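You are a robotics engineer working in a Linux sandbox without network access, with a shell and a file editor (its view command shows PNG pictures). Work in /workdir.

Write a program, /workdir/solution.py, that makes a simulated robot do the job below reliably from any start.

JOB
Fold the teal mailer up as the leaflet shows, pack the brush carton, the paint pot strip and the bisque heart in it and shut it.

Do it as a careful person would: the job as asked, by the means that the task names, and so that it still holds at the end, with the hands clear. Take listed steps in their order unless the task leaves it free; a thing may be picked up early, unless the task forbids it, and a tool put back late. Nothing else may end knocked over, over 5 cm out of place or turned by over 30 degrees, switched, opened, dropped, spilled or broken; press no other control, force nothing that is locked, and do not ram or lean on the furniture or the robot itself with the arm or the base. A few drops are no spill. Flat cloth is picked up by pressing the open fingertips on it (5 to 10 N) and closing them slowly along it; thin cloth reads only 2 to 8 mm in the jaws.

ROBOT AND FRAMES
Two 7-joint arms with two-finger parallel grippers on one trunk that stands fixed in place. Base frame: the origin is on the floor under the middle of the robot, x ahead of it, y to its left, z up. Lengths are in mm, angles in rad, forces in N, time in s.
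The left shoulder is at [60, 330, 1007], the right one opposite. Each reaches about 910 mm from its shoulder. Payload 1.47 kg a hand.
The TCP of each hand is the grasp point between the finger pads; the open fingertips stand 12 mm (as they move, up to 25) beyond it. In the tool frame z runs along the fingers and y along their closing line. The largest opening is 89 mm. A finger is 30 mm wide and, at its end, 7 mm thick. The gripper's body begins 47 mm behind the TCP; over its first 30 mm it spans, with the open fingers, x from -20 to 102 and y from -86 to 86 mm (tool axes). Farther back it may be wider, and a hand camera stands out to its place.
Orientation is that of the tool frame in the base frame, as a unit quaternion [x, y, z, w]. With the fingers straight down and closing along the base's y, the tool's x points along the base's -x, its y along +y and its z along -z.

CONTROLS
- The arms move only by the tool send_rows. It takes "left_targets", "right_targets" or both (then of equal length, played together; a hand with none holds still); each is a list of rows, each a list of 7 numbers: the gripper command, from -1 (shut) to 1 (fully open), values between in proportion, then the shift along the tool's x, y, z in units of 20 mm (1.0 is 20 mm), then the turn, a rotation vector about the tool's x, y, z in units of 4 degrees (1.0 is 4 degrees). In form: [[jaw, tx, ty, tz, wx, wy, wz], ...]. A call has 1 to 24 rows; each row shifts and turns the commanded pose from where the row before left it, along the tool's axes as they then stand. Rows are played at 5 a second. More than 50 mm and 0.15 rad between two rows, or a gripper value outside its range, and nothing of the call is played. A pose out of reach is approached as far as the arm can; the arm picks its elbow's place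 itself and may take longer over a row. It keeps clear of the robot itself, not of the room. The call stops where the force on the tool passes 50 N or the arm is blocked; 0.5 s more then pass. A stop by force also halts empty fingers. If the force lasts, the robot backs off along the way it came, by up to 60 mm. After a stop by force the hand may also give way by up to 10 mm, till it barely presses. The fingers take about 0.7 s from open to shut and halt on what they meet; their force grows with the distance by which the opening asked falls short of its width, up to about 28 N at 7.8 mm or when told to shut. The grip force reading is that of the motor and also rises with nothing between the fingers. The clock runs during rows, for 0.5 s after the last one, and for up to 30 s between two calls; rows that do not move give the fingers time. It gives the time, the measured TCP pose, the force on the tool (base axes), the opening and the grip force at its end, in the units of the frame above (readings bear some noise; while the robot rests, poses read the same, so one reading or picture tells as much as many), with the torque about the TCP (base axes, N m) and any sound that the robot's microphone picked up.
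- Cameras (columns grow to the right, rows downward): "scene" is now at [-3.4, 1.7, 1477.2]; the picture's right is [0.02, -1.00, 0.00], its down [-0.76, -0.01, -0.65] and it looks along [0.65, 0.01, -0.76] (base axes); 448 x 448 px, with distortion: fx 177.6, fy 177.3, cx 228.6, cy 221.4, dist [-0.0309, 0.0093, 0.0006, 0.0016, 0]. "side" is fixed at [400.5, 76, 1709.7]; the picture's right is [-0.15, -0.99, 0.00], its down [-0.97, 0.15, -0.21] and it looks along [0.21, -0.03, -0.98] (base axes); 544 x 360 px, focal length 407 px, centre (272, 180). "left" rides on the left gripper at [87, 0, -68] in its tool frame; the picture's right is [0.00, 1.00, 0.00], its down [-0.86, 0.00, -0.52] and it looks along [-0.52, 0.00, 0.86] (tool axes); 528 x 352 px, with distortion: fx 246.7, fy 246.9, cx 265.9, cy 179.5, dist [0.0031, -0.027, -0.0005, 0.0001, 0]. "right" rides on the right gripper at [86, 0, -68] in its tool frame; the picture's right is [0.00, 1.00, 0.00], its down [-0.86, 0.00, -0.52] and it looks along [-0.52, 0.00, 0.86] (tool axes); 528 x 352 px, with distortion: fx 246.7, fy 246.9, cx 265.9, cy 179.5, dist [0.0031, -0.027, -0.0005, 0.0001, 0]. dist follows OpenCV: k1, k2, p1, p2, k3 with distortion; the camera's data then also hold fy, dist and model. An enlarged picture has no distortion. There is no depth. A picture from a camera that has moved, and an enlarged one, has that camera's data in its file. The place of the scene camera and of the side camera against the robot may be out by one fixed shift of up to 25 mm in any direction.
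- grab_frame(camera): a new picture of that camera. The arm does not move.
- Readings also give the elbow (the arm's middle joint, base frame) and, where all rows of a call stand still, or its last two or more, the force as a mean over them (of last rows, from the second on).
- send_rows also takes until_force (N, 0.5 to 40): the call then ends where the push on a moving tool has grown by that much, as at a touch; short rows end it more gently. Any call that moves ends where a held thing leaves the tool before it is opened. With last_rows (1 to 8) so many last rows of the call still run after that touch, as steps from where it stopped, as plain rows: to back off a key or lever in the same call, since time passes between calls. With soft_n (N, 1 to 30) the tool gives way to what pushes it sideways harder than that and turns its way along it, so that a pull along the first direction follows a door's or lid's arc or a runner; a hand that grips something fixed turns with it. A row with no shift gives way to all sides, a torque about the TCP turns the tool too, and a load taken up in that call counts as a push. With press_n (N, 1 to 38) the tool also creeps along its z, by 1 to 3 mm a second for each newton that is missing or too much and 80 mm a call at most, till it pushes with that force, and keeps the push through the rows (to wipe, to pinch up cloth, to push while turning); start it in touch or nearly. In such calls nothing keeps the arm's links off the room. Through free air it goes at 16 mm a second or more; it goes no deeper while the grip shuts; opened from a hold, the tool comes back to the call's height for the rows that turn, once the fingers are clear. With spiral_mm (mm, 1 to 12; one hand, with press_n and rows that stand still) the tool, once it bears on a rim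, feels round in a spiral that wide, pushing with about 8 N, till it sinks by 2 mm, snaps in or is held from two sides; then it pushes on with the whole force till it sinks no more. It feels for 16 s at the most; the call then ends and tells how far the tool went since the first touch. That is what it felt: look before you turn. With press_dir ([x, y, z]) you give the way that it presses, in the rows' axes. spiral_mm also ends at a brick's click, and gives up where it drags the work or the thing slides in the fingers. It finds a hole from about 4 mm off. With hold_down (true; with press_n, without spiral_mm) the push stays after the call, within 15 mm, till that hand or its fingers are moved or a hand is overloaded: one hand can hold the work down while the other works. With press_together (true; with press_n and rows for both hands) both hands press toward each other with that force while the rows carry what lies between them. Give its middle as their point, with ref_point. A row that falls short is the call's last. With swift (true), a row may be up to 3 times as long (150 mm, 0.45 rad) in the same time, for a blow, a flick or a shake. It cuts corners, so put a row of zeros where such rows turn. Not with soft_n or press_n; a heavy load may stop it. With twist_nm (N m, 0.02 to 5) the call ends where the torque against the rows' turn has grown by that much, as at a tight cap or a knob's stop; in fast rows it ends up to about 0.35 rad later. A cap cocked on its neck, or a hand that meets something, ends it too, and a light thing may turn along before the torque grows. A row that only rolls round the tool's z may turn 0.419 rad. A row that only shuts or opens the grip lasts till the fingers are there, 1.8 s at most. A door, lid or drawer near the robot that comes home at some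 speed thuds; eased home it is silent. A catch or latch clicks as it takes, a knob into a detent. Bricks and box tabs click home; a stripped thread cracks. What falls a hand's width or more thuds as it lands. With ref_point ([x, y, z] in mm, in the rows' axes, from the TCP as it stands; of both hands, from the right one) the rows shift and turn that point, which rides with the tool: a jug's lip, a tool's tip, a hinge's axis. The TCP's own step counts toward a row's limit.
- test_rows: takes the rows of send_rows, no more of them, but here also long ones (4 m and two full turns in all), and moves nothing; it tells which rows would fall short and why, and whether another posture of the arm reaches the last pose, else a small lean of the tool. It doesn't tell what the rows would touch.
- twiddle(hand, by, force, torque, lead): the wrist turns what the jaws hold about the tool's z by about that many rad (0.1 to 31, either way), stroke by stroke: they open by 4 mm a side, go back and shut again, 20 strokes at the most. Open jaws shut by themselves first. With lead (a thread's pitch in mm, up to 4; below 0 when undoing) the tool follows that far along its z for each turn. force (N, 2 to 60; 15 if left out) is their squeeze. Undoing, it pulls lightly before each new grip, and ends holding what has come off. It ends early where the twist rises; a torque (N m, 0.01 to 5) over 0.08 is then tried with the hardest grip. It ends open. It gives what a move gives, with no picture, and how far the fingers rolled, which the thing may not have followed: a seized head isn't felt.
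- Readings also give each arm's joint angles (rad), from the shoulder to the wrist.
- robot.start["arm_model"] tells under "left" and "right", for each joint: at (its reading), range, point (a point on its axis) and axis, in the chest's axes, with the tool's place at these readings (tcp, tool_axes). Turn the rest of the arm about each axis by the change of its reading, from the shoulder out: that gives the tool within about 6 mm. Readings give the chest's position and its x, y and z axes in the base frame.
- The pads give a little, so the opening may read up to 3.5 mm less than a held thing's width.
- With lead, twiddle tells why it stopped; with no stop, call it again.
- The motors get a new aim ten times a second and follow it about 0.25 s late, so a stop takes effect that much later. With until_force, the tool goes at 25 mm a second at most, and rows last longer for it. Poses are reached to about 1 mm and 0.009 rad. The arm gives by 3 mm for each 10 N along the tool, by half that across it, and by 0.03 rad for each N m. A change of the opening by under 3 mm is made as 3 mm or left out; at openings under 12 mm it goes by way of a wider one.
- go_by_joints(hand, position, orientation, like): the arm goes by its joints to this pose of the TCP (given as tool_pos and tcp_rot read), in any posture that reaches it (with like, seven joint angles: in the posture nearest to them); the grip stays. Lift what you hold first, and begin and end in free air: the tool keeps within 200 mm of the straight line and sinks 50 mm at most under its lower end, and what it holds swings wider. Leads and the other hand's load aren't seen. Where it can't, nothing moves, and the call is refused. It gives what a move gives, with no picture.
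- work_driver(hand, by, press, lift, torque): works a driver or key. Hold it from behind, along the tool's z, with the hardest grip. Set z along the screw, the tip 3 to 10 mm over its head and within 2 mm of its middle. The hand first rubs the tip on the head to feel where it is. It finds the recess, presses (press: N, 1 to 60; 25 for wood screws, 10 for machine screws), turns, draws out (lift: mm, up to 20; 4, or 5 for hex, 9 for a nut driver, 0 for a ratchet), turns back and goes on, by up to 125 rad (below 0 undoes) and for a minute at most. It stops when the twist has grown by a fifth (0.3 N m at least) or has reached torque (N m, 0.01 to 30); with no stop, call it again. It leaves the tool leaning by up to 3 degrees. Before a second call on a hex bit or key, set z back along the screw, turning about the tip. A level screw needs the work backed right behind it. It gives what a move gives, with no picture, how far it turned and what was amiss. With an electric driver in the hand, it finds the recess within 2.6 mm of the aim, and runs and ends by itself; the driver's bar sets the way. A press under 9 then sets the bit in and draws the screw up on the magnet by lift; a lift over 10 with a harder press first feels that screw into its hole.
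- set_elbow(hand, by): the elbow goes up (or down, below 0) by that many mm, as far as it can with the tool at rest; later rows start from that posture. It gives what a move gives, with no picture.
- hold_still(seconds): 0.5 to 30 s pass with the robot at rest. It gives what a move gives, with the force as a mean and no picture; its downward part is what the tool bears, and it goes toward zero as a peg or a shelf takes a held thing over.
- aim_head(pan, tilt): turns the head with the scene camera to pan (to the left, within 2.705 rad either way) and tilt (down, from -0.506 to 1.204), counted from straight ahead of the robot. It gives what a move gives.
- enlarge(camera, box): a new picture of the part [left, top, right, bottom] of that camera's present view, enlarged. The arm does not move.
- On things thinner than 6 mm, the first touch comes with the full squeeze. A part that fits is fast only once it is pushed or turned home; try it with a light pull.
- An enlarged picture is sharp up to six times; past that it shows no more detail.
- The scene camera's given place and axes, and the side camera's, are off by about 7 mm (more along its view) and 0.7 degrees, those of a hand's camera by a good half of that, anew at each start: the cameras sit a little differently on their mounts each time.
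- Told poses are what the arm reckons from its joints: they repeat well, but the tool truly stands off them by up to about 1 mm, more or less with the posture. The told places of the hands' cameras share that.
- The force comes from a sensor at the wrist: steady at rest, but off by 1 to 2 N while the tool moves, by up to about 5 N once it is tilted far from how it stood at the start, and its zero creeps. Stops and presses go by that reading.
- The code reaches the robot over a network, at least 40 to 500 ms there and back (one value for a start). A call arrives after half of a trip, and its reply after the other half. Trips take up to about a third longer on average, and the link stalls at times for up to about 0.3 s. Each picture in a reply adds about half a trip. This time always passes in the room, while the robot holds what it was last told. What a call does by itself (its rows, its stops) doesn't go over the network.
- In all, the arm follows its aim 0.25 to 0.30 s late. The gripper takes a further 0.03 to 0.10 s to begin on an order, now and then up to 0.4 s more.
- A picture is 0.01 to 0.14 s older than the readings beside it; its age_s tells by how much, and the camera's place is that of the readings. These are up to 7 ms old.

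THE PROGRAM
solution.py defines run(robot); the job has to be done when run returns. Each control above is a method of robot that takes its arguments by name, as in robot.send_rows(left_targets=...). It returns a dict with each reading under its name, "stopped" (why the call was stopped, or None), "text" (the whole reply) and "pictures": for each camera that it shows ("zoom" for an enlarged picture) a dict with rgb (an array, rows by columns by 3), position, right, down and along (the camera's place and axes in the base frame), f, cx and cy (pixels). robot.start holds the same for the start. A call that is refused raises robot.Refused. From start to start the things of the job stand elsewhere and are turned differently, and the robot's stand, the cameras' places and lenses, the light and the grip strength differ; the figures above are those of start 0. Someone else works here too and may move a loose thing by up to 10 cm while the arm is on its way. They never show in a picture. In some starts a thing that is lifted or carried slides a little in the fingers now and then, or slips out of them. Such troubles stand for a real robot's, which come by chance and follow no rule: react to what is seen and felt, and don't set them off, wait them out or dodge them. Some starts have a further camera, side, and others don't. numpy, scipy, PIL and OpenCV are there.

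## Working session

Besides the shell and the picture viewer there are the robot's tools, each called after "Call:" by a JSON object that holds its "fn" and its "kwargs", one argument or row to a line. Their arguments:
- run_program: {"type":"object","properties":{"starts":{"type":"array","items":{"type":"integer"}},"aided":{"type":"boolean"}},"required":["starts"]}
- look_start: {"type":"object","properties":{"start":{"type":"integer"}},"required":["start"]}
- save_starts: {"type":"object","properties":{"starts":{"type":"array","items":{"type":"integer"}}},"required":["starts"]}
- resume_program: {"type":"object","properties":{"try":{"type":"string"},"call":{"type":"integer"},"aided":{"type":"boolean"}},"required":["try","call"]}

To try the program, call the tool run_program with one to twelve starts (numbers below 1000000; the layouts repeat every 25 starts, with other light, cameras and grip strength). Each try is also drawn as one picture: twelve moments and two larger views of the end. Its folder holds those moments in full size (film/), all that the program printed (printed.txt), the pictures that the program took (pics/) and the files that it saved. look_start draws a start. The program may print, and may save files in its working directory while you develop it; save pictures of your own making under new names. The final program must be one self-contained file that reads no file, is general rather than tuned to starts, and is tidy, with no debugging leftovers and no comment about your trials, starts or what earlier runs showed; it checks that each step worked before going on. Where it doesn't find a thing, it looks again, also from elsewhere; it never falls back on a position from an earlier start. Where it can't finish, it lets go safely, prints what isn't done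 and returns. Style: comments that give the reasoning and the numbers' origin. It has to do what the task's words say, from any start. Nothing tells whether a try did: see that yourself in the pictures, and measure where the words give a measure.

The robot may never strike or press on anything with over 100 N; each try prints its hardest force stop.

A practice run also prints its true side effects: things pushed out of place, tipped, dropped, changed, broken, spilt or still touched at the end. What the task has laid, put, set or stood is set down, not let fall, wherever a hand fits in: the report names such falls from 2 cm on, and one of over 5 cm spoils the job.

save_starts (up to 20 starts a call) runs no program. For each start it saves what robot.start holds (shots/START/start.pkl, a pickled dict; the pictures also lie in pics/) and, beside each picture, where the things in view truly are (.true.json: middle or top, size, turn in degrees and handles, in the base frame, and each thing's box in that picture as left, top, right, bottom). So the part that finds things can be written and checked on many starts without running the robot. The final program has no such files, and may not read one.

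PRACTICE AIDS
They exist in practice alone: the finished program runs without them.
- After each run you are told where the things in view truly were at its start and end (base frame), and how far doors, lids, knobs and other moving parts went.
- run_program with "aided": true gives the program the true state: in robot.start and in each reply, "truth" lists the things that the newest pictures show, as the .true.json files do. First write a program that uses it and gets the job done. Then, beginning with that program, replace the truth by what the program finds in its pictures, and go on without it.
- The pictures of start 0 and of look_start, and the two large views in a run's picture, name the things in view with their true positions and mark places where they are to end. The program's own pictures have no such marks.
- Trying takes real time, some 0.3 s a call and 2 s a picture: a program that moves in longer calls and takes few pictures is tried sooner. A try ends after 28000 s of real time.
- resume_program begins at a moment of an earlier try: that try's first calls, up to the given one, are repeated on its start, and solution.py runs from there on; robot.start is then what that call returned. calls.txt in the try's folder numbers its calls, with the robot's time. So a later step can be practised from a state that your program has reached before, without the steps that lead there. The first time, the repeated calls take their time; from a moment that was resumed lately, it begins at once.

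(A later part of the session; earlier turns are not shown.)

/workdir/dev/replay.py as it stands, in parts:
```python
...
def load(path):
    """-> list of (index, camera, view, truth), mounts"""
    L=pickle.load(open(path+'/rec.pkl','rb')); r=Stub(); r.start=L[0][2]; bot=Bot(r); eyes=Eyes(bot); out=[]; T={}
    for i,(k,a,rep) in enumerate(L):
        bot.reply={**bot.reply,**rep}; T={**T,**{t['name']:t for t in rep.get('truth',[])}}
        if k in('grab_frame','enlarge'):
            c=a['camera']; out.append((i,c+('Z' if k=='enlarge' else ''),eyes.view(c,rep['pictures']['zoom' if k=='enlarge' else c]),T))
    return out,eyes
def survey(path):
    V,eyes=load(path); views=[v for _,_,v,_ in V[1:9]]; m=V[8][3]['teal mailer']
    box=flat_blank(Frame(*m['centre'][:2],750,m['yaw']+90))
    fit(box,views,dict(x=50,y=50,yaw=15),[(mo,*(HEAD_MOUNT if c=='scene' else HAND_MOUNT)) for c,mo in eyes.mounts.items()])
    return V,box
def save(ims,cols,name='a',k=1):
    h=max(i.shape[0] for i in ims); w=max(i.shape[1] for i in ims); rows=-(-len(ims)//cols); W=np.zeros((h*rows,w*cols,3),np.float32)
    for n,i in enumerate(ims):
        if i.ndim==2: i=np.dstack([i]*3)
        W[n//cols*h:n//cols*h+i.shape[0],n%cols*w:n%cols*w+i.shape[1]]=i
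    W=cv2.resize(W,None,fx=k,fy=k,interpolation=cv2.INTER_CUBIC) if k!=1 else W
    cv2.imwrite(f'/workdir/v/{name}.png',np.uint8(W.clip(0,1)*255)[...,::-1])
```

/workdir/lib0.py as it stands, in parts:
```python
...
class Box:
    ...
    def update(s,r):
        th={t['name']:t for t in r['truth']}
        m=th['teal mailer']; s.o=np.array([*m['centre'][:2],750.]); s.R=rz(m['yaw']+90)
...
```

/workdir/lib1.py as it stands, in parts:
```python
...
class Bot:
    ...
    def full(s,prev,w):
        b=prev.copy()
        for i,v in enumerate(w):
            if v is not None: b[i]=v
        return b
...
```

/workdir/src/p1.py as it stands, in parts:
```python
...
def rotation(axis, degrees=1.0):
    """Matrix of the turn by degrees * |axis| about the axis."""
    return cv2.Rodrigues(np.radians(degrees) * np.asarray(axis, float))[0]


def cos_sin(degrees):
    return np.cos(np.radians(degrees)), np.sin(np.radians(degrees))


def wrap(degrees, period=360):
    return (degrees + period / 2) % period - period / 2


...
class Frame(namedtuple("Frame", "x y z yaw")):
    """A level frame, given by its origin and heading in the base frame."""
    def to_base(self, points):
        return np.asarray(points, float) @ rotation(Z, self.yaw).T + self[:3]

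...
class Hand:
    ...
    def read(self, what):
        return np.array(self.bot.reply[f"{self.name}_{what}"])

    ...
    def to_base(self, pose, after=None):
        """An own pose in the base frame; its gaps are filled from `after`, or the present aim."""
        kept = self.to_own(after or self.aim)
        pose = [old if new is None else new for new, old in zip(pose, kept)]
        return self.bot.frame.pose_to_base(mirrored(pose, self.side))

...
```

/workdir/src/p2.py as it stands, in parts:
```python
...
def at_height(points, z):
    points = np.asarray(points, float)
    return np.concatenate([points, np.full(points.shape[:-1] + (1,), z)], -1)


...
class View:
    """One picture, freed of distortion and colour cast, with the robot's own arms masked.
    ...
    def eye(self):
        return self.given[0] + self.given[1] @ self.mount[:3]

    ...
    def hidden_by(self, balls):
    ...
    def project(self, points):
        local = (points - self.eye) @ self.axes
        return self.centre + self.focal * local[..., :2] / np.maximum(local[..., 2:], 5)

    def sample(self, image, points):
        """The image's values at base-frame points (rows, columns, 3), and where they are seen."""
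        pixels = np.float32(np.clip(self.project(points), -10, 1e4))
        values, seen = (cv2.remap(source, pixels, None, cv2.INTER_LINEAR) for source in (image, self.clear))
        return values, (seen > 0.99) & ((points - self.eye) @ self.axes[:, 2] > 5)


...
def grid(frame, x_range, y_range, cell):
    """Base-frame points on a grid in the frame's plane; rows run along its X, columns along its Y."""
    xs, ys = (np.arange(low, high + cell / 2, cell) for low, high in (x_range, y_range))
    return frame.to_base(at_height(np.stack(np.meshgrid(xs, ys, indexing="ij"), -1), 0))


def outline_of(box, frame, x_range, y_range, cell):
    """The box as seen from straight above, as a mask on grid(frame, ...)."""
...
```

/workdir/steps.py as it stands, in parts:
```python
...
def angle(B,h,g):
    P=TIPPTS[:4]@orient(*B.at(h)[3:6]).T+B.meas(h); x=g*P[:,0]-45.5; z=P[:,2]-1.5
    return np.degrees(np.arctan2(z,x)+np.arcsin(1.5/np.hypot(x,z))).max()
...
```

View /workdir/v/a.png

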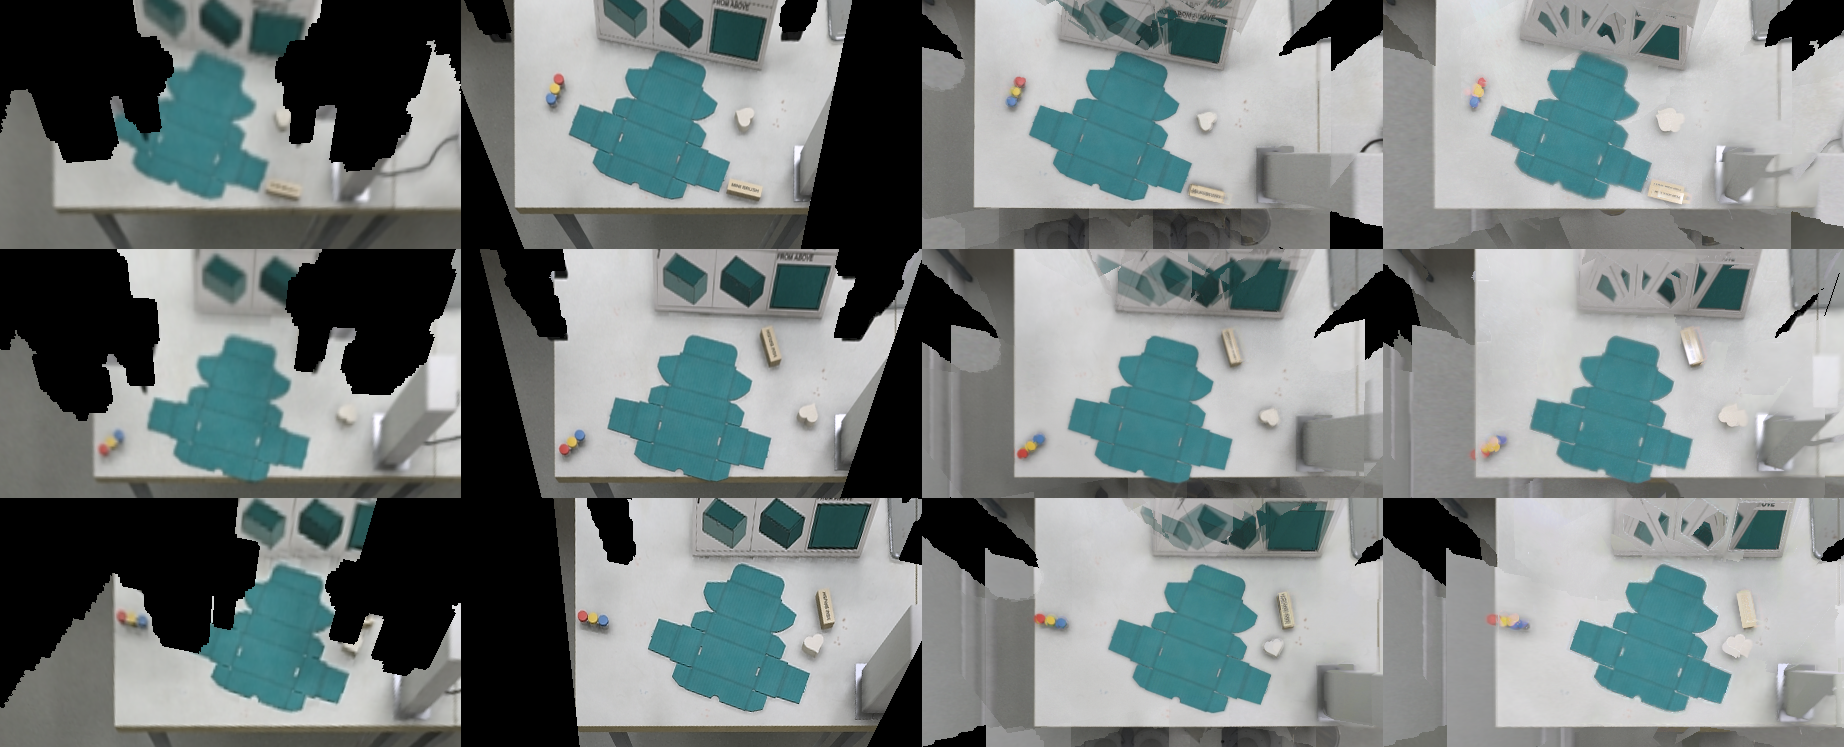

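```bash
cd /workdir && cat > dev/t_heart.py <<'E'
for p in '123': exec(open(f'/workdir/src/p{p}.py').read())
exec(open('/workdir/dev/replay.py').read())
ims=[]; C={}
for s in (0,1,8,16,18,22):
    V,box=survey(f'runs/049_start{s}'); pickle.dump((V and [(i,c,v.__dict__,T) for i,c,v,T in V],box),open(f'/tmp/sv{s}.pkl','wb'))
    for name in('bisque heart','brush carton','paint pot strip'):
        c=[(np.linalg.norm(v.eye-T[name]['centre']),i,v,T) for i,_,v,T in V if v.sample(v.teal,np.array(T[name]['centre'])[None,None])[1].all()]
        for k,(_,i,v,T) in enumerate(sorted(c,key=lambda q:q[0])):
            t=T[name]; f=Frame(*t['centre'][:2],766,t['yaw'])
            if k==0 and name[1]=='i':
                im=v.sample(v.rgb,grid(f,(-35,35),(-35,35),0.25))[0]; im=(im-0.5)*1.5; im[20::40,::4]=im[::4,20::40]=(1,0,0); ims.append(im); print(s,t['size'],t['yaw'])
            for x in ((-26,0,26) if name[0]=='p' else (0,)):
                a=v.sample(v.rgb,grid(f,(x-6,x+6),(-6,6),1))[0].reshape(-1,3).mean(0); C.setdefault((name,x),[]).append([(a[0]-a[2])/(a[0]+a[2]),*a])
for k,v in C.items(): print(k,np.percentile(v,[5,50,95],axis=0).round(2).T.tolist())
save(ims,6)
E
python3 dev/t_heart.py
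```

```text
0 [49.0, 45.0, 16.0] 151.0
1 [49.0, 45.0, 16.0] 77.0
8 [49.0, 45.0, 16.0] 61.0
16 [49.0, 45.0, 16.0] 33.0
18 [49.0, 45.0, 16.0] -72.0
22 [49.0, 45.0, 16.0] 169.0
('bisque heart', 0) [[-0.0, 0.03, 0.04], [0.97, 1.06, 1.12], [0.94, 1.04, 1.09], [0.9, 1.01, 1.08]]
('brush carton', 0) [[0.02, 0.09, 0.11], [0.73, 0.82, 1.0], [0.7, 0.77, 0.97], [0.61, 0.69, 0.92]]
('paint pot strip', -26) [[nan, nan, nan], [0.82, 0.96, 1.01], [0.33, 0.43, 0.58], [0.3, 0.4, 0.55]]
('paint pot strip', 0) [[0.27, 0.41, 0.51], [0.96, 1.05, 1.11], [0.82, 0.92, 1.0], [0.33, 0.45, 0.59]]
('paint pot strip', 26) [[-0.38, -0.32, -0.21], [0.39, 0.46, 0.6], [0.56, 0.64, 0.77], [0.77, 0.9, 0.97]]/workdir/dev/t_heart.py:13: RuntimeWarning: invalid value encountered in scalar divide
  a=v.sample(v.rgb,grid(f,(x-6,x+6),(-6,6),1))[0].reshape(-1,3).mean(0); C.setdefault((name,x),[]).append([(a[0]-a[2])/(a[0]+a[2]),*a])
```

View /workdir/v/a.png

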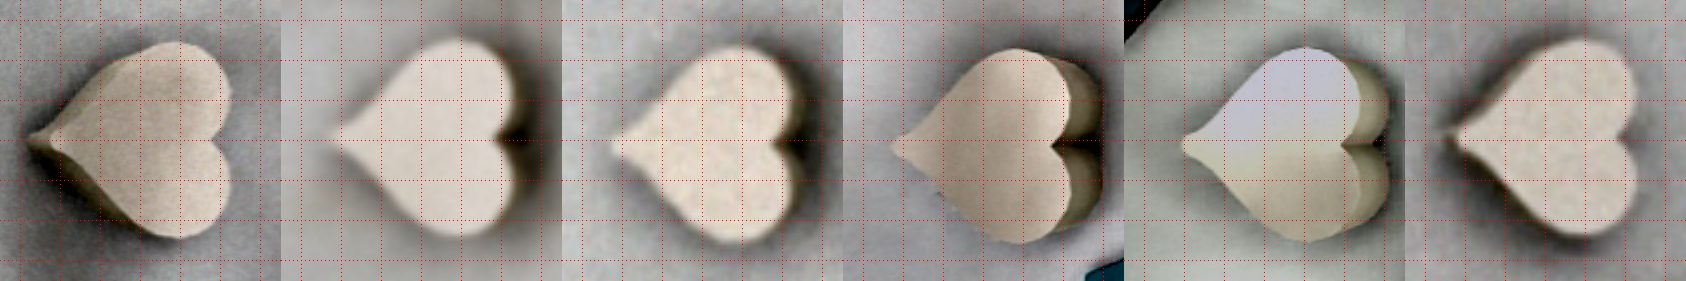

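```bash
cd /workdir && cat > src/p4.py <<'E'


class Table:
    """The table's front and left edge, and the tall things on it (socket post, leaflet).
    The robot stands square to it. Its top is brighter than they are, and than the floor."""

    X_RANGE, Y_RANGE, CELL = (340, 1000), (-600, 600), 4
    TALL = 200  # the height up to which the hands keep off what stands on it

    def __init__(self, views, box):
        self.z = box["z"]
        self.frame = Frame(0, 0, self.z, 0)
        self.points = grid(self.frame, self.X_RANGE, self.Y_RANGE, self.CELL)
        xs, ys = self.points[:, 0, 0], self.points[0, :, 1]
        blank = self.grown(self.cover(box), 8)
        rim = self.grown(blank, 40) & ~blank
        layers = []
        for rgb, seen in (view.sample(view.rgb, self.points) for view in views):
            if (seen & rim).sum() > 300:
                light = rgb.mean(-1)
                layers.append(np.ma.array(light / np.percentile(light[seen & rim], 70), mask=~seen | blank))
        light = np.ma.median(np.ma.array(layers), axis=0)  # what only one view hides drops out
        self.front = self.rise(xs, np.ma.median(light[:, abs(ys - box["y"]) < 330], axis=1), xs < box["x"])
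        near = (xs > self.front + 20) & (xs < self.front + 300)
        self.left = self.rise(ys[::-1], np.ma.median(light[near], axis=0)[::-1], ys[::-1] > box["y"] + 150)
        self.top = (xs[:, None] > self.front) & (ys < self.left)
        dark = self.top & ~blank & (light.filled(0) < 0.84)
        dark = self.grown(~self.grown(~self.grown(dark, 4), 28), 24)  # crumbs and low, narrow things drop out
        self.taken = dark & self.top
        beside = self.points[self.taken & (xs[:, None] < self.front + 200) & (ys < box["y"])]
        self.right = beside[:, 1].max(initial=ys[0])  # where the free room at the front edge ends
        outline = self.points[self.taken & self.grown(~self.taken, 6)]
        self.obstacles = np.vstack([outline + z * Z for z in range(0, self.TALL + 1, 20)])

    @staticmethod
    def rise(places, light, allowed):
        """Where the light rises most, over a stretch of three cells."""
        gain = ((light[3:] - light[:-3]) * allowed[3:]).filled(0)
        slope, first = np.diff(light.filled(0)).clip(1e-6), gain.argmax()
        return np.average((places[1:] + places[:-1])[first:first + 3] / 2, weights=slope[first:first + 3])

    def cover(self, box):
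        return outline_of(box, self.frame, self.X_RANGE, self.Y_RANGE, self.CELL) > 0

    def grown(self, mask, mm):
        return ndimage.distance_transform_edt(~mask) * self.CELL <= mm

    def at(self, mask, points):
        """The mask's values under base-frame points."""
        cells = np.clip((points[..., :2] - self.points[0, 0, :2]) / self.CELL, 0, np.array(mask.shape) - 1)
        return mask[tuple(np.moveaxis(np.int32(cells.round()), -1, 0))]


# ----------------------------------------------------------- the things to pack

# outline: that of the top face, X along the thing's length. spots: places on the top with
# their warmth, (red - blue) / (red + blue). All measured on close-up pictures.
Thing = namedtuple("Thing", "name length width outline spots")
THING_HEIGHT = 16

CARTON = Thing("brush carton", 85, 28, [(-42.5, -14), (42.5, -14), (42.5, 14), (-42.5, 14)],
               {(-28, 0): 0.1, (0, 0): 0.1, (28, 0): 0.1})
STRIP = Thing("paint pot strip", 76, 24,
              [(x + 12 * c, 12 * s) for x, angles in ((-26, range(60, 301, 30)), (0, (240, 270, 300)),
                                                      (26, range(240, 481, 30)), (0, (60, 90, 120)))
               for c, s in map(cos_sin, angles)],
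              {(-26, 0): 0.4, (0, 0): 0.4, (26, 0): -0.32})  # red, yellow and blue lid
HEART_HALF = [(2.5, -20.5), (6, -14.5), (13, -8), (20, -1), (23.5, 4.5), (24.5, 10), (23, 15.5), (18, 20.5),
              (12, 22.5), (5, 21.5)]
HEART = Thing("bisque heart", 49, 45, [(0, -22.5), *HEART_HALF, (0, 18), *((-x, y) for x, y in HEART_HALF[::-1])],
              {(-12, 9): 0.03, (12, 9): 0.03, (0, -5): 0.03})
THINGS = (CARTON, STRIP, HEART)


def rim_of(thing, spacing=4):
    """Points all round a thing's outline, and the outline's bearing at each."""
    corners = np.array([*thing.outline, thing.outline[0]]) @ (1, 1j)
    along = np.r_[0, np.cumsum(abs(np.diff(corners)))]
    stops = np.arange(spacing / 2, along[-1], spacing)
    points = np.interp(stops, along, corners)
    bearings = np.angle(np.interp(stops + 1, along, corners) - np.interp(stops - 1, along, corners), deg=True)
    return np.c_[points.real, points.imag], bearings


def match_thing(thing, views, middle, radius, cell, yaws):
    """The best place for a thing within a radius of a point, as (score, frame). The views are
    laid into the plane of its top, where only its top's outline is the same in all of them.
    The heart has the table's colour, so it is edges that are scored, less any wrong colour."""
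    pad, count = int(46 / cell), int(radius / cell)
    span = (-(pad + count) * cell, (pad + count) * cell)
    points = grid(Frame(*middle[:2], middle[2] + THING_HEIGHT, 0), span, span, cell)
    across = [cos_sin(bearing + 90) for bearing in np.arange(8) * 22.5]
    total, weight = np.zeros((9, *points.shape[:2]), np.float32), np.full(points.shape[:2], 0.1, np.float32)
    for view in views:
        rgb, seen = view.sample(view.rgb, points)
        seen = ndimage.binary_erosion(seen, iterations=2)
        blur = max(0.7, 0.6 / cell)
        logs = np.log(cv2.GaussianBlur(rgb, (0, 0), blur) + 0.05)
        slope_x, slope_y = (cv2.Sobel(logs, -1, *order) * blur / 8 for order in ((0, 1), (1, 0)))
        strength = np.sqrt((slope_x ** 2 + slope_y ** 2).sum(-1))
        # An edge counts by how well it lies, and hardly by how strong it is.
        edges = [((c * slope_x + s * slope_y) ** 2).sum(-1) / (strength ** 2 + 0.02 ** 2) for c, s in across]
        edges = [edge * edge * (strength / (cv2.dilate(strength, np.ones((3, 3))) + 1e-6)) for edge in edges]
        red, _, blue = cv2.split(cv2.blur(rgb, (int(10 / cell),) * 2))
        total += np.array([*edges, (red - blue) / (red + blue + 0.01)]) * seen
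        weight += seen
    *edges, warmth = total / weight
    rim, bearings = rim_of(thing)

    def moved(image, point):
        i, j = np.int32(np.round(point / cell)) + pad
        return image[i:i + 2 * count + 1, j:j + 2 * count + 1]

    best = (-np.inf,)
    for yaw in yaws:
        turn = rotation(Z, yaw)[:2, :2]
        score = sum(moved(edges[round((bearing + yaw) / 22.5) % 8], turn @ point)
                    for point, bearing in zip(rim, bearings)) / len(rim)
        score -= sum(abs(moved(warmth, turn @ spot) - value) for spot, value in thing.spots.items()) / 2
        i, j = np.unravel_index(score.argmax(), score.shape)
        best = max(best, (score[i, j], Frame(*points[i + pad, j + pad, :2], middle[2], yaw)))
    return best


def find_thing(thing, views, middle, radius):
    """Where a thing lies within a radius of a point, on something as high as that point."""
    rough, place = match_thing(thing, views, middle, radius, 2, range(-180, 180, 6))
    score, place = match_thing(thing, views, place[:3], 6, 0.5, place.yaw + np.arange(-7, 8))
    return rough, score, place
E
cat > dev/cache.py <<'E'
import pickle
def cached(s):
    V,box=pickle.load(open(f'/tmp/sv{s}.pkl','rb')); out=[]
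    for i,c,d,T in V:
        v=View.__new__(View); v.__dict__.update(d); out.append((i,c,v,T))
    return out,box
E
cat > dev/t_find.py <<'E'
for p in '1234': exec(open(f'/workdir/src/p{p}.py').read())
exec(open('/workdir/dev/replay.py').read()); exec(open('/workdir/dev/cache.py').read())
import time
from vis import table as tt
ims=[]
for s in (0,1,8,16,18,22):
    V,box=cached(s); views=[v for _,_,v,_ in V[1:7]+V[9:10]]; t0=time.time(); t=Table(views,box); e,yc=tt(s)
    print(s,'front %.1f left %.0f right %.0f'%(t.front-e,t.left-yc,t.right-yc),'%.1fs'%(time.time()-t0))
    im=V[9][2].sample(V[9][2].rgb,t.points)[0]*.8; im[t.taken,0]=1; im[~t.top,2]=1; ims.append(im[::-1,::-1])
    for th in THINGS:
        T=V[9][3][th.name]; t0=time.time(); r,sc,p=find_thing(th,views,np.array([680,0,750.]),480)
        o=f"   {th.name[:6]} {r:.2f} {sc:.2f} err {p.x-T['centre'][0]:.1f} {p.y-T['centre'][1]:.1f} {wrap(p.yaw-T['yaw']):.0f} {time.time()-t0:.1f}s |"
        for i,c,v,TT in V[10:]:
            T=TT[th.name]
            if np.linalg.norm(v.eye[:2]-T['centre'][:2])<170:
                r,sc,p=find_thing(th,[v],np.array([*T['centre'][:2],750.]),110); o+=f" z{v.eye[2]-750:.0f} {r:.2f} {sc:.2f} ({p.x-T['centre'][0]:.1f} {p.y-T['centre'][1]:.1f} {wrap(p.yaw-T['yaw']):.0f})"
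        print(o)
save(ims,3,k=2)
E
python3 dev/t_find.py
```

```text
0 front 0.5 left 323 right -358 0.0s
   brush  0.54 0.50 err -0.5 0.5 1 0.8s | z296 0.57 0.67 (-1.0 1.0 1) z126 0.28 0.25 (-16.5 10.0 -1)
   paint  0.46 0.44 err 0.0 0.0 -1 0.8s | z289 0.48 0.49 (2.0 1.5 -1) z118 0.50 0.52 (-0.5 0.0 -1)
   bisque 0.60 0.51 err -1.0 1.5 -1 0.7s | z300 0.61 0.56 (0.0 0.5 0) z132 0.59 0.58 (0.5 0.5 0)
1 front 0.6 left 320 right -350 0.0s
   brush  0.60 0.58 err -0.5 0.0 0 0.8s | z298 0.60 0.64 (1.0 0.0 -180) z128 0.59 0.63 (1.5 0.5 -180)
   paint  0.40 0.41 err 0.0 -1.5 0 0.7s | z271 0.31 0.37 (-0.5 -1.5 0) z102 0.36 0.40 (-0.5 -1.5 0)
   bisque 0.62 0.54 err 0.5 -0.5 0 0.7s | z297 0.70 0.65 (0.0 -0.5 0)
8 front 0.8 left 322 right -354 0.0s
   brush  0.57 0.54 err -1.0 1.5 0 0.7s | z294 0.60 0.60 (0.0 0.5 0) z125 0.55 0.53 (0.5 0.0 0)
   paint  0.50 0.46 err -0.5 -1.5 0 0.7s | z301 0.54 0.57 (0.0 -0.5 0) z130 0.56 0.53 (-0.5 -1.5 0)
   bisque 0.63 0.59 err 0.5 1.5 -1 0.7s | z300 0.65 0.70 (1.0 0.5 0)
16 front 1.1 left 320 right -368 0.0s
   brush  0.55 0.58 err -0.5 0.5 -179 0.8s | z316 0.57 0.68 (0.5 0.0 1) z145 0.49 0.62 (0.5 -1.0 -180)
   paint  0.50 0.53 err 1.0 -1.0 0 0.7s | z319 0.55 0.57 (1.5 0.5 0) z149 0.52 0.54 (1.0 -1.0 0)
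   bisque 0.60 0.58 err 0.0 0.0 0 0.7s | z293 0.63 0.69 (1.0 -0.5 0) z122 0.42 0.56 (1.5 0.0 0)
18 front 0.2 left 321 right -352 0.0s
   brush  0.52 0.49 err -1.5 0.0 0 0.8s | z291 0.47 0.60 (-0.5 -1.0 0) z292 0.32 0.38 (-6.0 -1.0 -180) z124 0.27 0.29 (0.5 0.0 1)
   paint  0.56 0.53 err -2.0 -3.0 1 0.7s | z300 0.57 0.54 (-0.5 1.0 0) z130 0.50 0.48 (0.0 1.5 -1)
   bisque 0.65 0.58 err -0.5 0.0 0 0.7s | z291 0.55 0.61 (1.0 -1.0 -1) z292 0.61 0.56 (0.5 -0.5 1) z124 0.53 0.57 (1.5 -0.5 0)
22 front 1.1 left 320 right -364 0.0s
   brush  0.60 0.61 err -0.5 0.5 -180 0.8s | z311 0.66 0.71 (0.0 0.0 -180) z141 0.61 0.63 (0.0 0.5 -180) z297 0.26 0.24 (-4.0 -7.5 179)
   paint  0.55 0.55 err 0.0 -1.5 0 0.7s | z294 0.55 0.52 (-0.5 0.0 0) z124 0.51 0.50 (1.0 -1.0 0)
   bisque 0.62 0.55 err 0.5 1.0 -1 0.7s | z297 0.69 0.68 (0.5 0.0 0)
```

View /workdir/v/a.png

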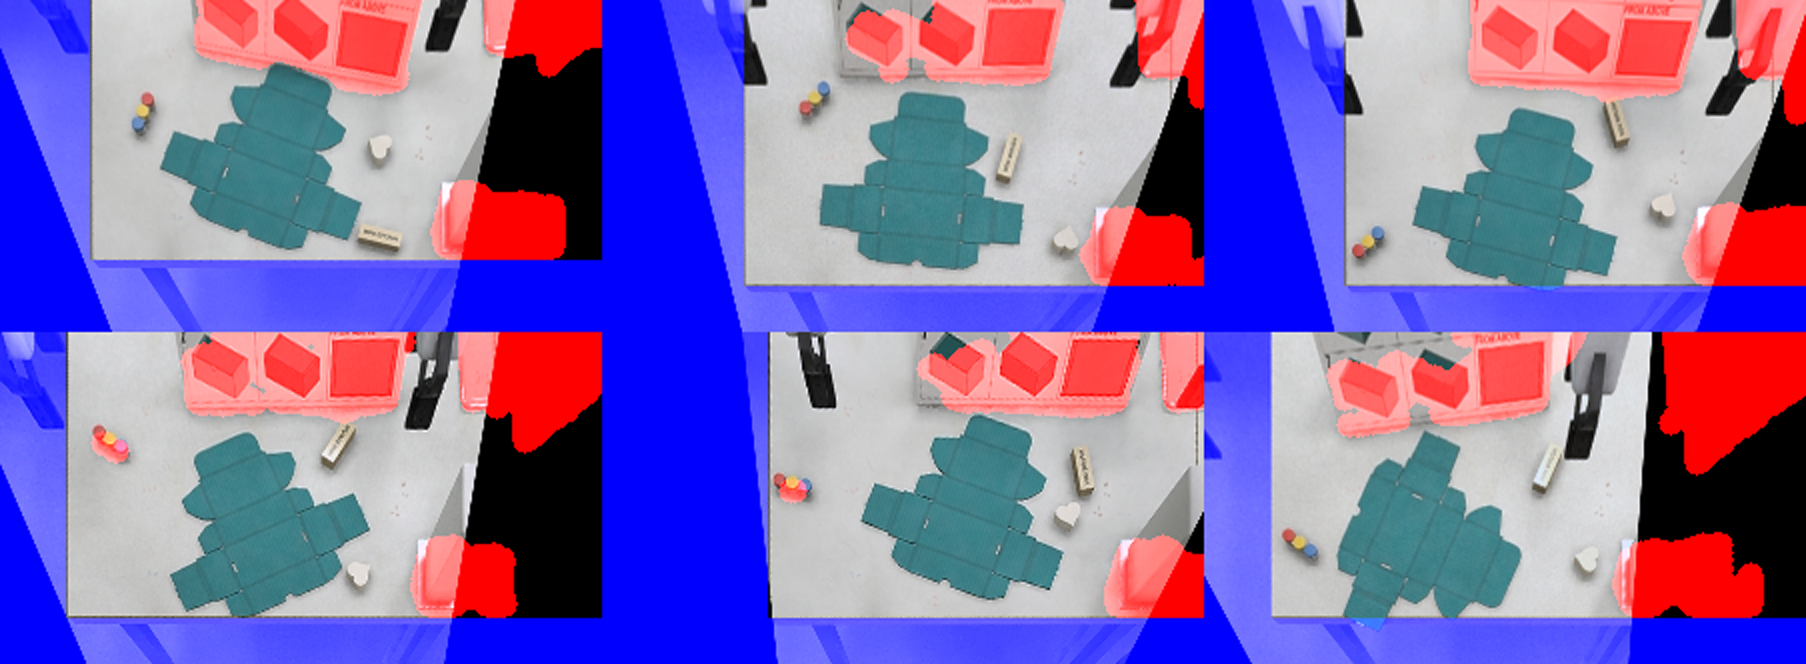

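```bash
cd /workdir && cat > dev/t_lv.py <<'E'
for p in '1234': exec(open(f'/workdir/src/p{p}.py').read())
exec(open('/workdir/dev/replay.py').read()); exec(open('/workdir/dev/cache.py').read())
from vis import table as tt
ims=[];im2=[]
for s in (0,1,8,16,18,22):
    V,box=cached(s); views=[v for _,_,v,_ in V[1:7]+V[9:10]]; t=Table(views,box); e,yc=tt(s)
    blank=t.grown(t.cover(box),8); rim=t.grown(blank,40)&~blank; L=[]
    for rgb,seen in (v.sample(v.rgb,t.points) for v in views):
        l=rgb.mean(-1); L.append(np.ma.array(l/np.percentile(l[seen&rim],70),mask=~seen))
    for out,a in((ims,np.ma.median(np.ma.array(L[:6]),axis=0)),(im2,L[6])):
        q=np.digitize(a.filled(0),[0.01,0.6,0.7,0.75,0.8,0.85,0.9]); pal=np.array([(0,0,0),(.3,0,.3),(1,0,0),(1,.6,0),(1,1,0),(0,.8,0),(0,.7,1),(1,1,1)])
        out.append(np.float32(pal[q])[::-1,::-1])
save(ims+im2,6)
E
python3 dev/t_lv.py
```

```text
(no output)
```

View /workdir/v/a.png

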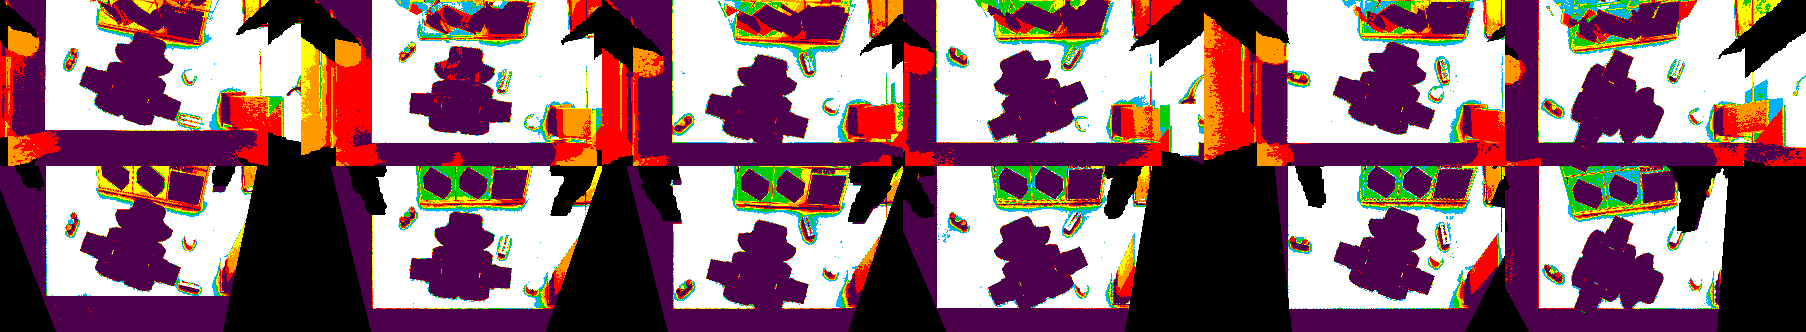

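```bash
cd /workdir && python3 - <<'E'
s=open('src/p4.py').read()
a=s.index("class Table:"); b=s.index("    @staticmethod\n    def rise")
s=s[:a]+'''class Table:
    """The table's front and left edge, and the tall things on it (socket post, leaflet).
    The robot stands square to it. Its top is brighter than they are, and than the floor."""

    X_RANGE, Y_RANGE, CELL = (340, 1000), (-600, 600), 4
    TALL = 200  # the height up to which the hands keep off what stands on it

    def __init__(self, views, box, places):
        self.z = box["z"]
        self.frame = Frame(0, 0, self.z, 0)
        self.points = grid(self.frame, self.X_RANGE, self.Y_RANGE, self.CELL)
        xs, ys = self.points[:, 0, 0], self.points[0, :, 1]
        known = self.grown(self.cover(box), 8)
        rim = self.grown(known, 40) & ~known
        for thing, place in places.items():
            known |= self.grown(self.hull([place.to_base(at_height(thing.outline, 0))]), 20)
        layers = []
        for rgb, seen in (view.sample(view.rgb, self.points) for view in views):
            if (seen & rim).sum() > 300:
                light = rgb.mean(-1)
                layers.append(np.ma.array(light / np.percentile(light[seen & rim], 70), mask=~seen | known))
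        light = np.ma.median(np.ma.array(layers), axis=0)  # what only one view hides drops out
        self.front = self.rise(xs, np.ma.median(light[:, abs(ys - box["y"]) < 330], axis=1), xs < box["x"])
        near = (xs > self.front + 20) & (xs < self.front + 300)
        self.left = self.rise(ys[::-1], np.ma.median(light[near], axis=0)[::-1], ys[::-1] > box["y"] + 150)
        top = (xs[:, None] > self.front + 4) & (ys < self.left - 4)
        # A tall thing is a wide patch, shadow and all; its foot is the darker part of that.
        shade = top & (light.filled(1) < 0.9)
        patches, count = ndimage.label(self.grown(~self.grown(~shade, 16), 16))
        feet = [self.points[(patches == number + 1) & (light.filled(1) < 0.72)] for number in range(count)]
        self.taken = self.hull([foot for foot in feet if len(foot) > 100])
        self.free = top & ~self.taken & (known | ~light.mask)
        beside = self.points[self.taken & (xs[:, None] < self.front + 200) & (ys < box["y"])]
        self.right = beside[:, 1].max(initial=ys[0])  # where the free room at the front edge ends
        outline = self.points[self.taken & self.grown(~self.taken, 4)]
        self.obstacles = np.vstack([outline + z * Z for z in range(0, self.TALL + 1, 20)])

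'''+s[b:]
s=s.replace('''    def grown(self, mask, mm):''','''    def hull(self, clouds):
        """The cells within the convex hull of any of these sets of points."""
        mask = np.zeros(self.points.shape[:2], np.uint8)
        for cloud in clouds:
            cells = (cloud[:, :2] - self.points[0, 0, :2]) / self.CELL
            cv2.fillConvexPoly(mask, cv2.convexHull(np.int32(cells[:, ::-1].round())), 1)
        return mask > 0

    def grown(self, mask, mm):''')
open('src/p4.py','w').write(s)
E
cat > dev/t_tab.py <<'E'
for p in '1234': exec(open(f'/workdir/src/p{p}.py').read())
exec(open('/workdir/dev/replay.py').read()); exec(open('/workdir/dev/cache.py').read())
from vis import table as tt
ims=[]
for s in (0,1,8,16,18,22):
    V,box=cached(s); views=[v for _,_,v,_ in V[1:7]+V[9:10]]; T=V[9][3]
    class K:
        def __init__(s,o): s.outline=o
    t=Table(views,box,{K(th.outline):Frame(*T[th.name]['centre'][:2],750,T[th.name]['yaw']) for th in THINGS}); e,yc=tt(s)
    print(s,'front %.1f left %.0f right %.0f'%(t.front-e,t.left-yc,t.right-yc))
    im=V[9][2].sample(V[9][2].rgb,t.points)[0]*.8; im[t.taken,0]=1; im[~t.free&~t.taken,2]=1; ims.append(im[::-1,::-1])
save(ims,6)
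E
python3 dev/t_tab.py
```

```text
0 front 0.5 left 323 right -374
1 front 0.6 left 320 right -374
8 front 0.8 left 322 right -370
16 front 1.1 left 320 right -380
18 front 0.2 left 321 right -368
22 front 1.1 left 320 right -376
```

View /workdir/v/a.png

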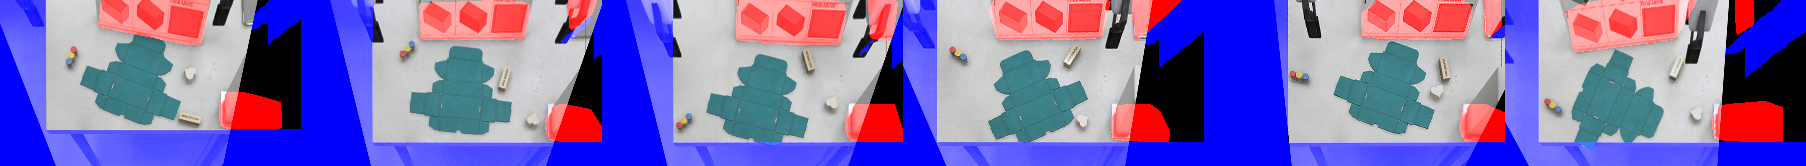

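```bash
cd /workdir && cat > dev/t_weak.py <<'E'
for p in '1234': exec(open(f'/workdir/src/p{p}.py').read())
exec(open('/workdir/dev/replay.py').read()); exec(open('/workdir/dev/cache.py').read())
import copy
ims=[]
for s,n,th in ((0,13,CARTON),(18,14,CARTON),(1,11,STRIP),(16,13,CARTON),(16,15,HEART),(0,11,STRIP)):
    V,box=cached(s); i,c,v,T=V[min(n,len(V)-1)]; im=v.rgb*.8; im[v.clear==0]*=(.6,.6,1.4); t=T[th.name]
    cv2.polylines(im,[np.int32(v.project(Frame(*t['centre'][:2],766,t['yaw']).to_base(at_height(th.outline,0)))*16)],True,(1,0,0),1,shift=4); ims.append(im)
save(ims,3)
for s in (0,1,8,16,18,22):
    V,box=cached(s); o=''
    for th in THINGS:
        for sel in (V[1:7]+V[9:10],V[9:10],V[10:11],V[12:13]):
            views=[]
            for i,c,v,T in sel:
                v=copy.copy(v); v.clear=v.clear*~v.hidden_by(np.array([[*T[th.name]['centre'],45.]])); views.append(v)
            r,sc,p=find_thing(th,views,np.array([680,0,750.]),480); o+=f' {r:.2f}/{sc:.2f}'
        o+=' |'
    print(s,o)
E
python3 dev/t_weak.py
```

```text
0  0.39/0.37 0.45/0.46 0.32/0.29 0.40/0.39 | -0.08/-0.12 0.06/0.01 -0.18/-0.23 0.00/-0.13 | 0.34/0.33 0.40/0.39 0.36/0.33 0.38/0.35 |
1  0.43/0.32 0.43/0.35 0.46/0.34 0.42/0.28 | -0.01/-0.05 -0.07/-0.13 0.02/0.01 -0.03/0.02 | 0.33/0.29 0.40/0.38 0.34/0.30 0.41/0.33 |
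8  0.36/0.34 0.48/0.46 0.34/0.32 0.48/0.47 | 0.00/-0.02 -0.01/-0.05 -0.16/-0.18 0.01/-0.01 | 0.33/0.32 0.43/0.44 0.37/0.35 0.37/0.34 |
16  0.39/0.31 0.45/0.45 0.22/0.23 0.35/0.44 | -0.02/-0.05 -0.05/-0.07 -0.19/-0.21 -0.03/-0.06 | 0.34/0.33 0.42/0.42 0.29/0.26 0.41/0.36 |
18  0.39/0.27 0.47/0.35 0.29/0.27 0.55/0.46 | -0.04/-0.09 -0.05/-0.11 -0.15/-0.17 -0.01/-0.10 | 0.36/0.32 0.41/0.40 0.33/0.33 0.38/0.33 |
22  0.38/0.34 0.40/0.39 0.29/0.26 0.40/0.30 | 0.02/-0.03 -0.03/-0.07 -0.13/-0.13 0.01/-0.03 | 0.39/0.35 0.41/0.38 0.39/0.36 0.33/0.31 |
```

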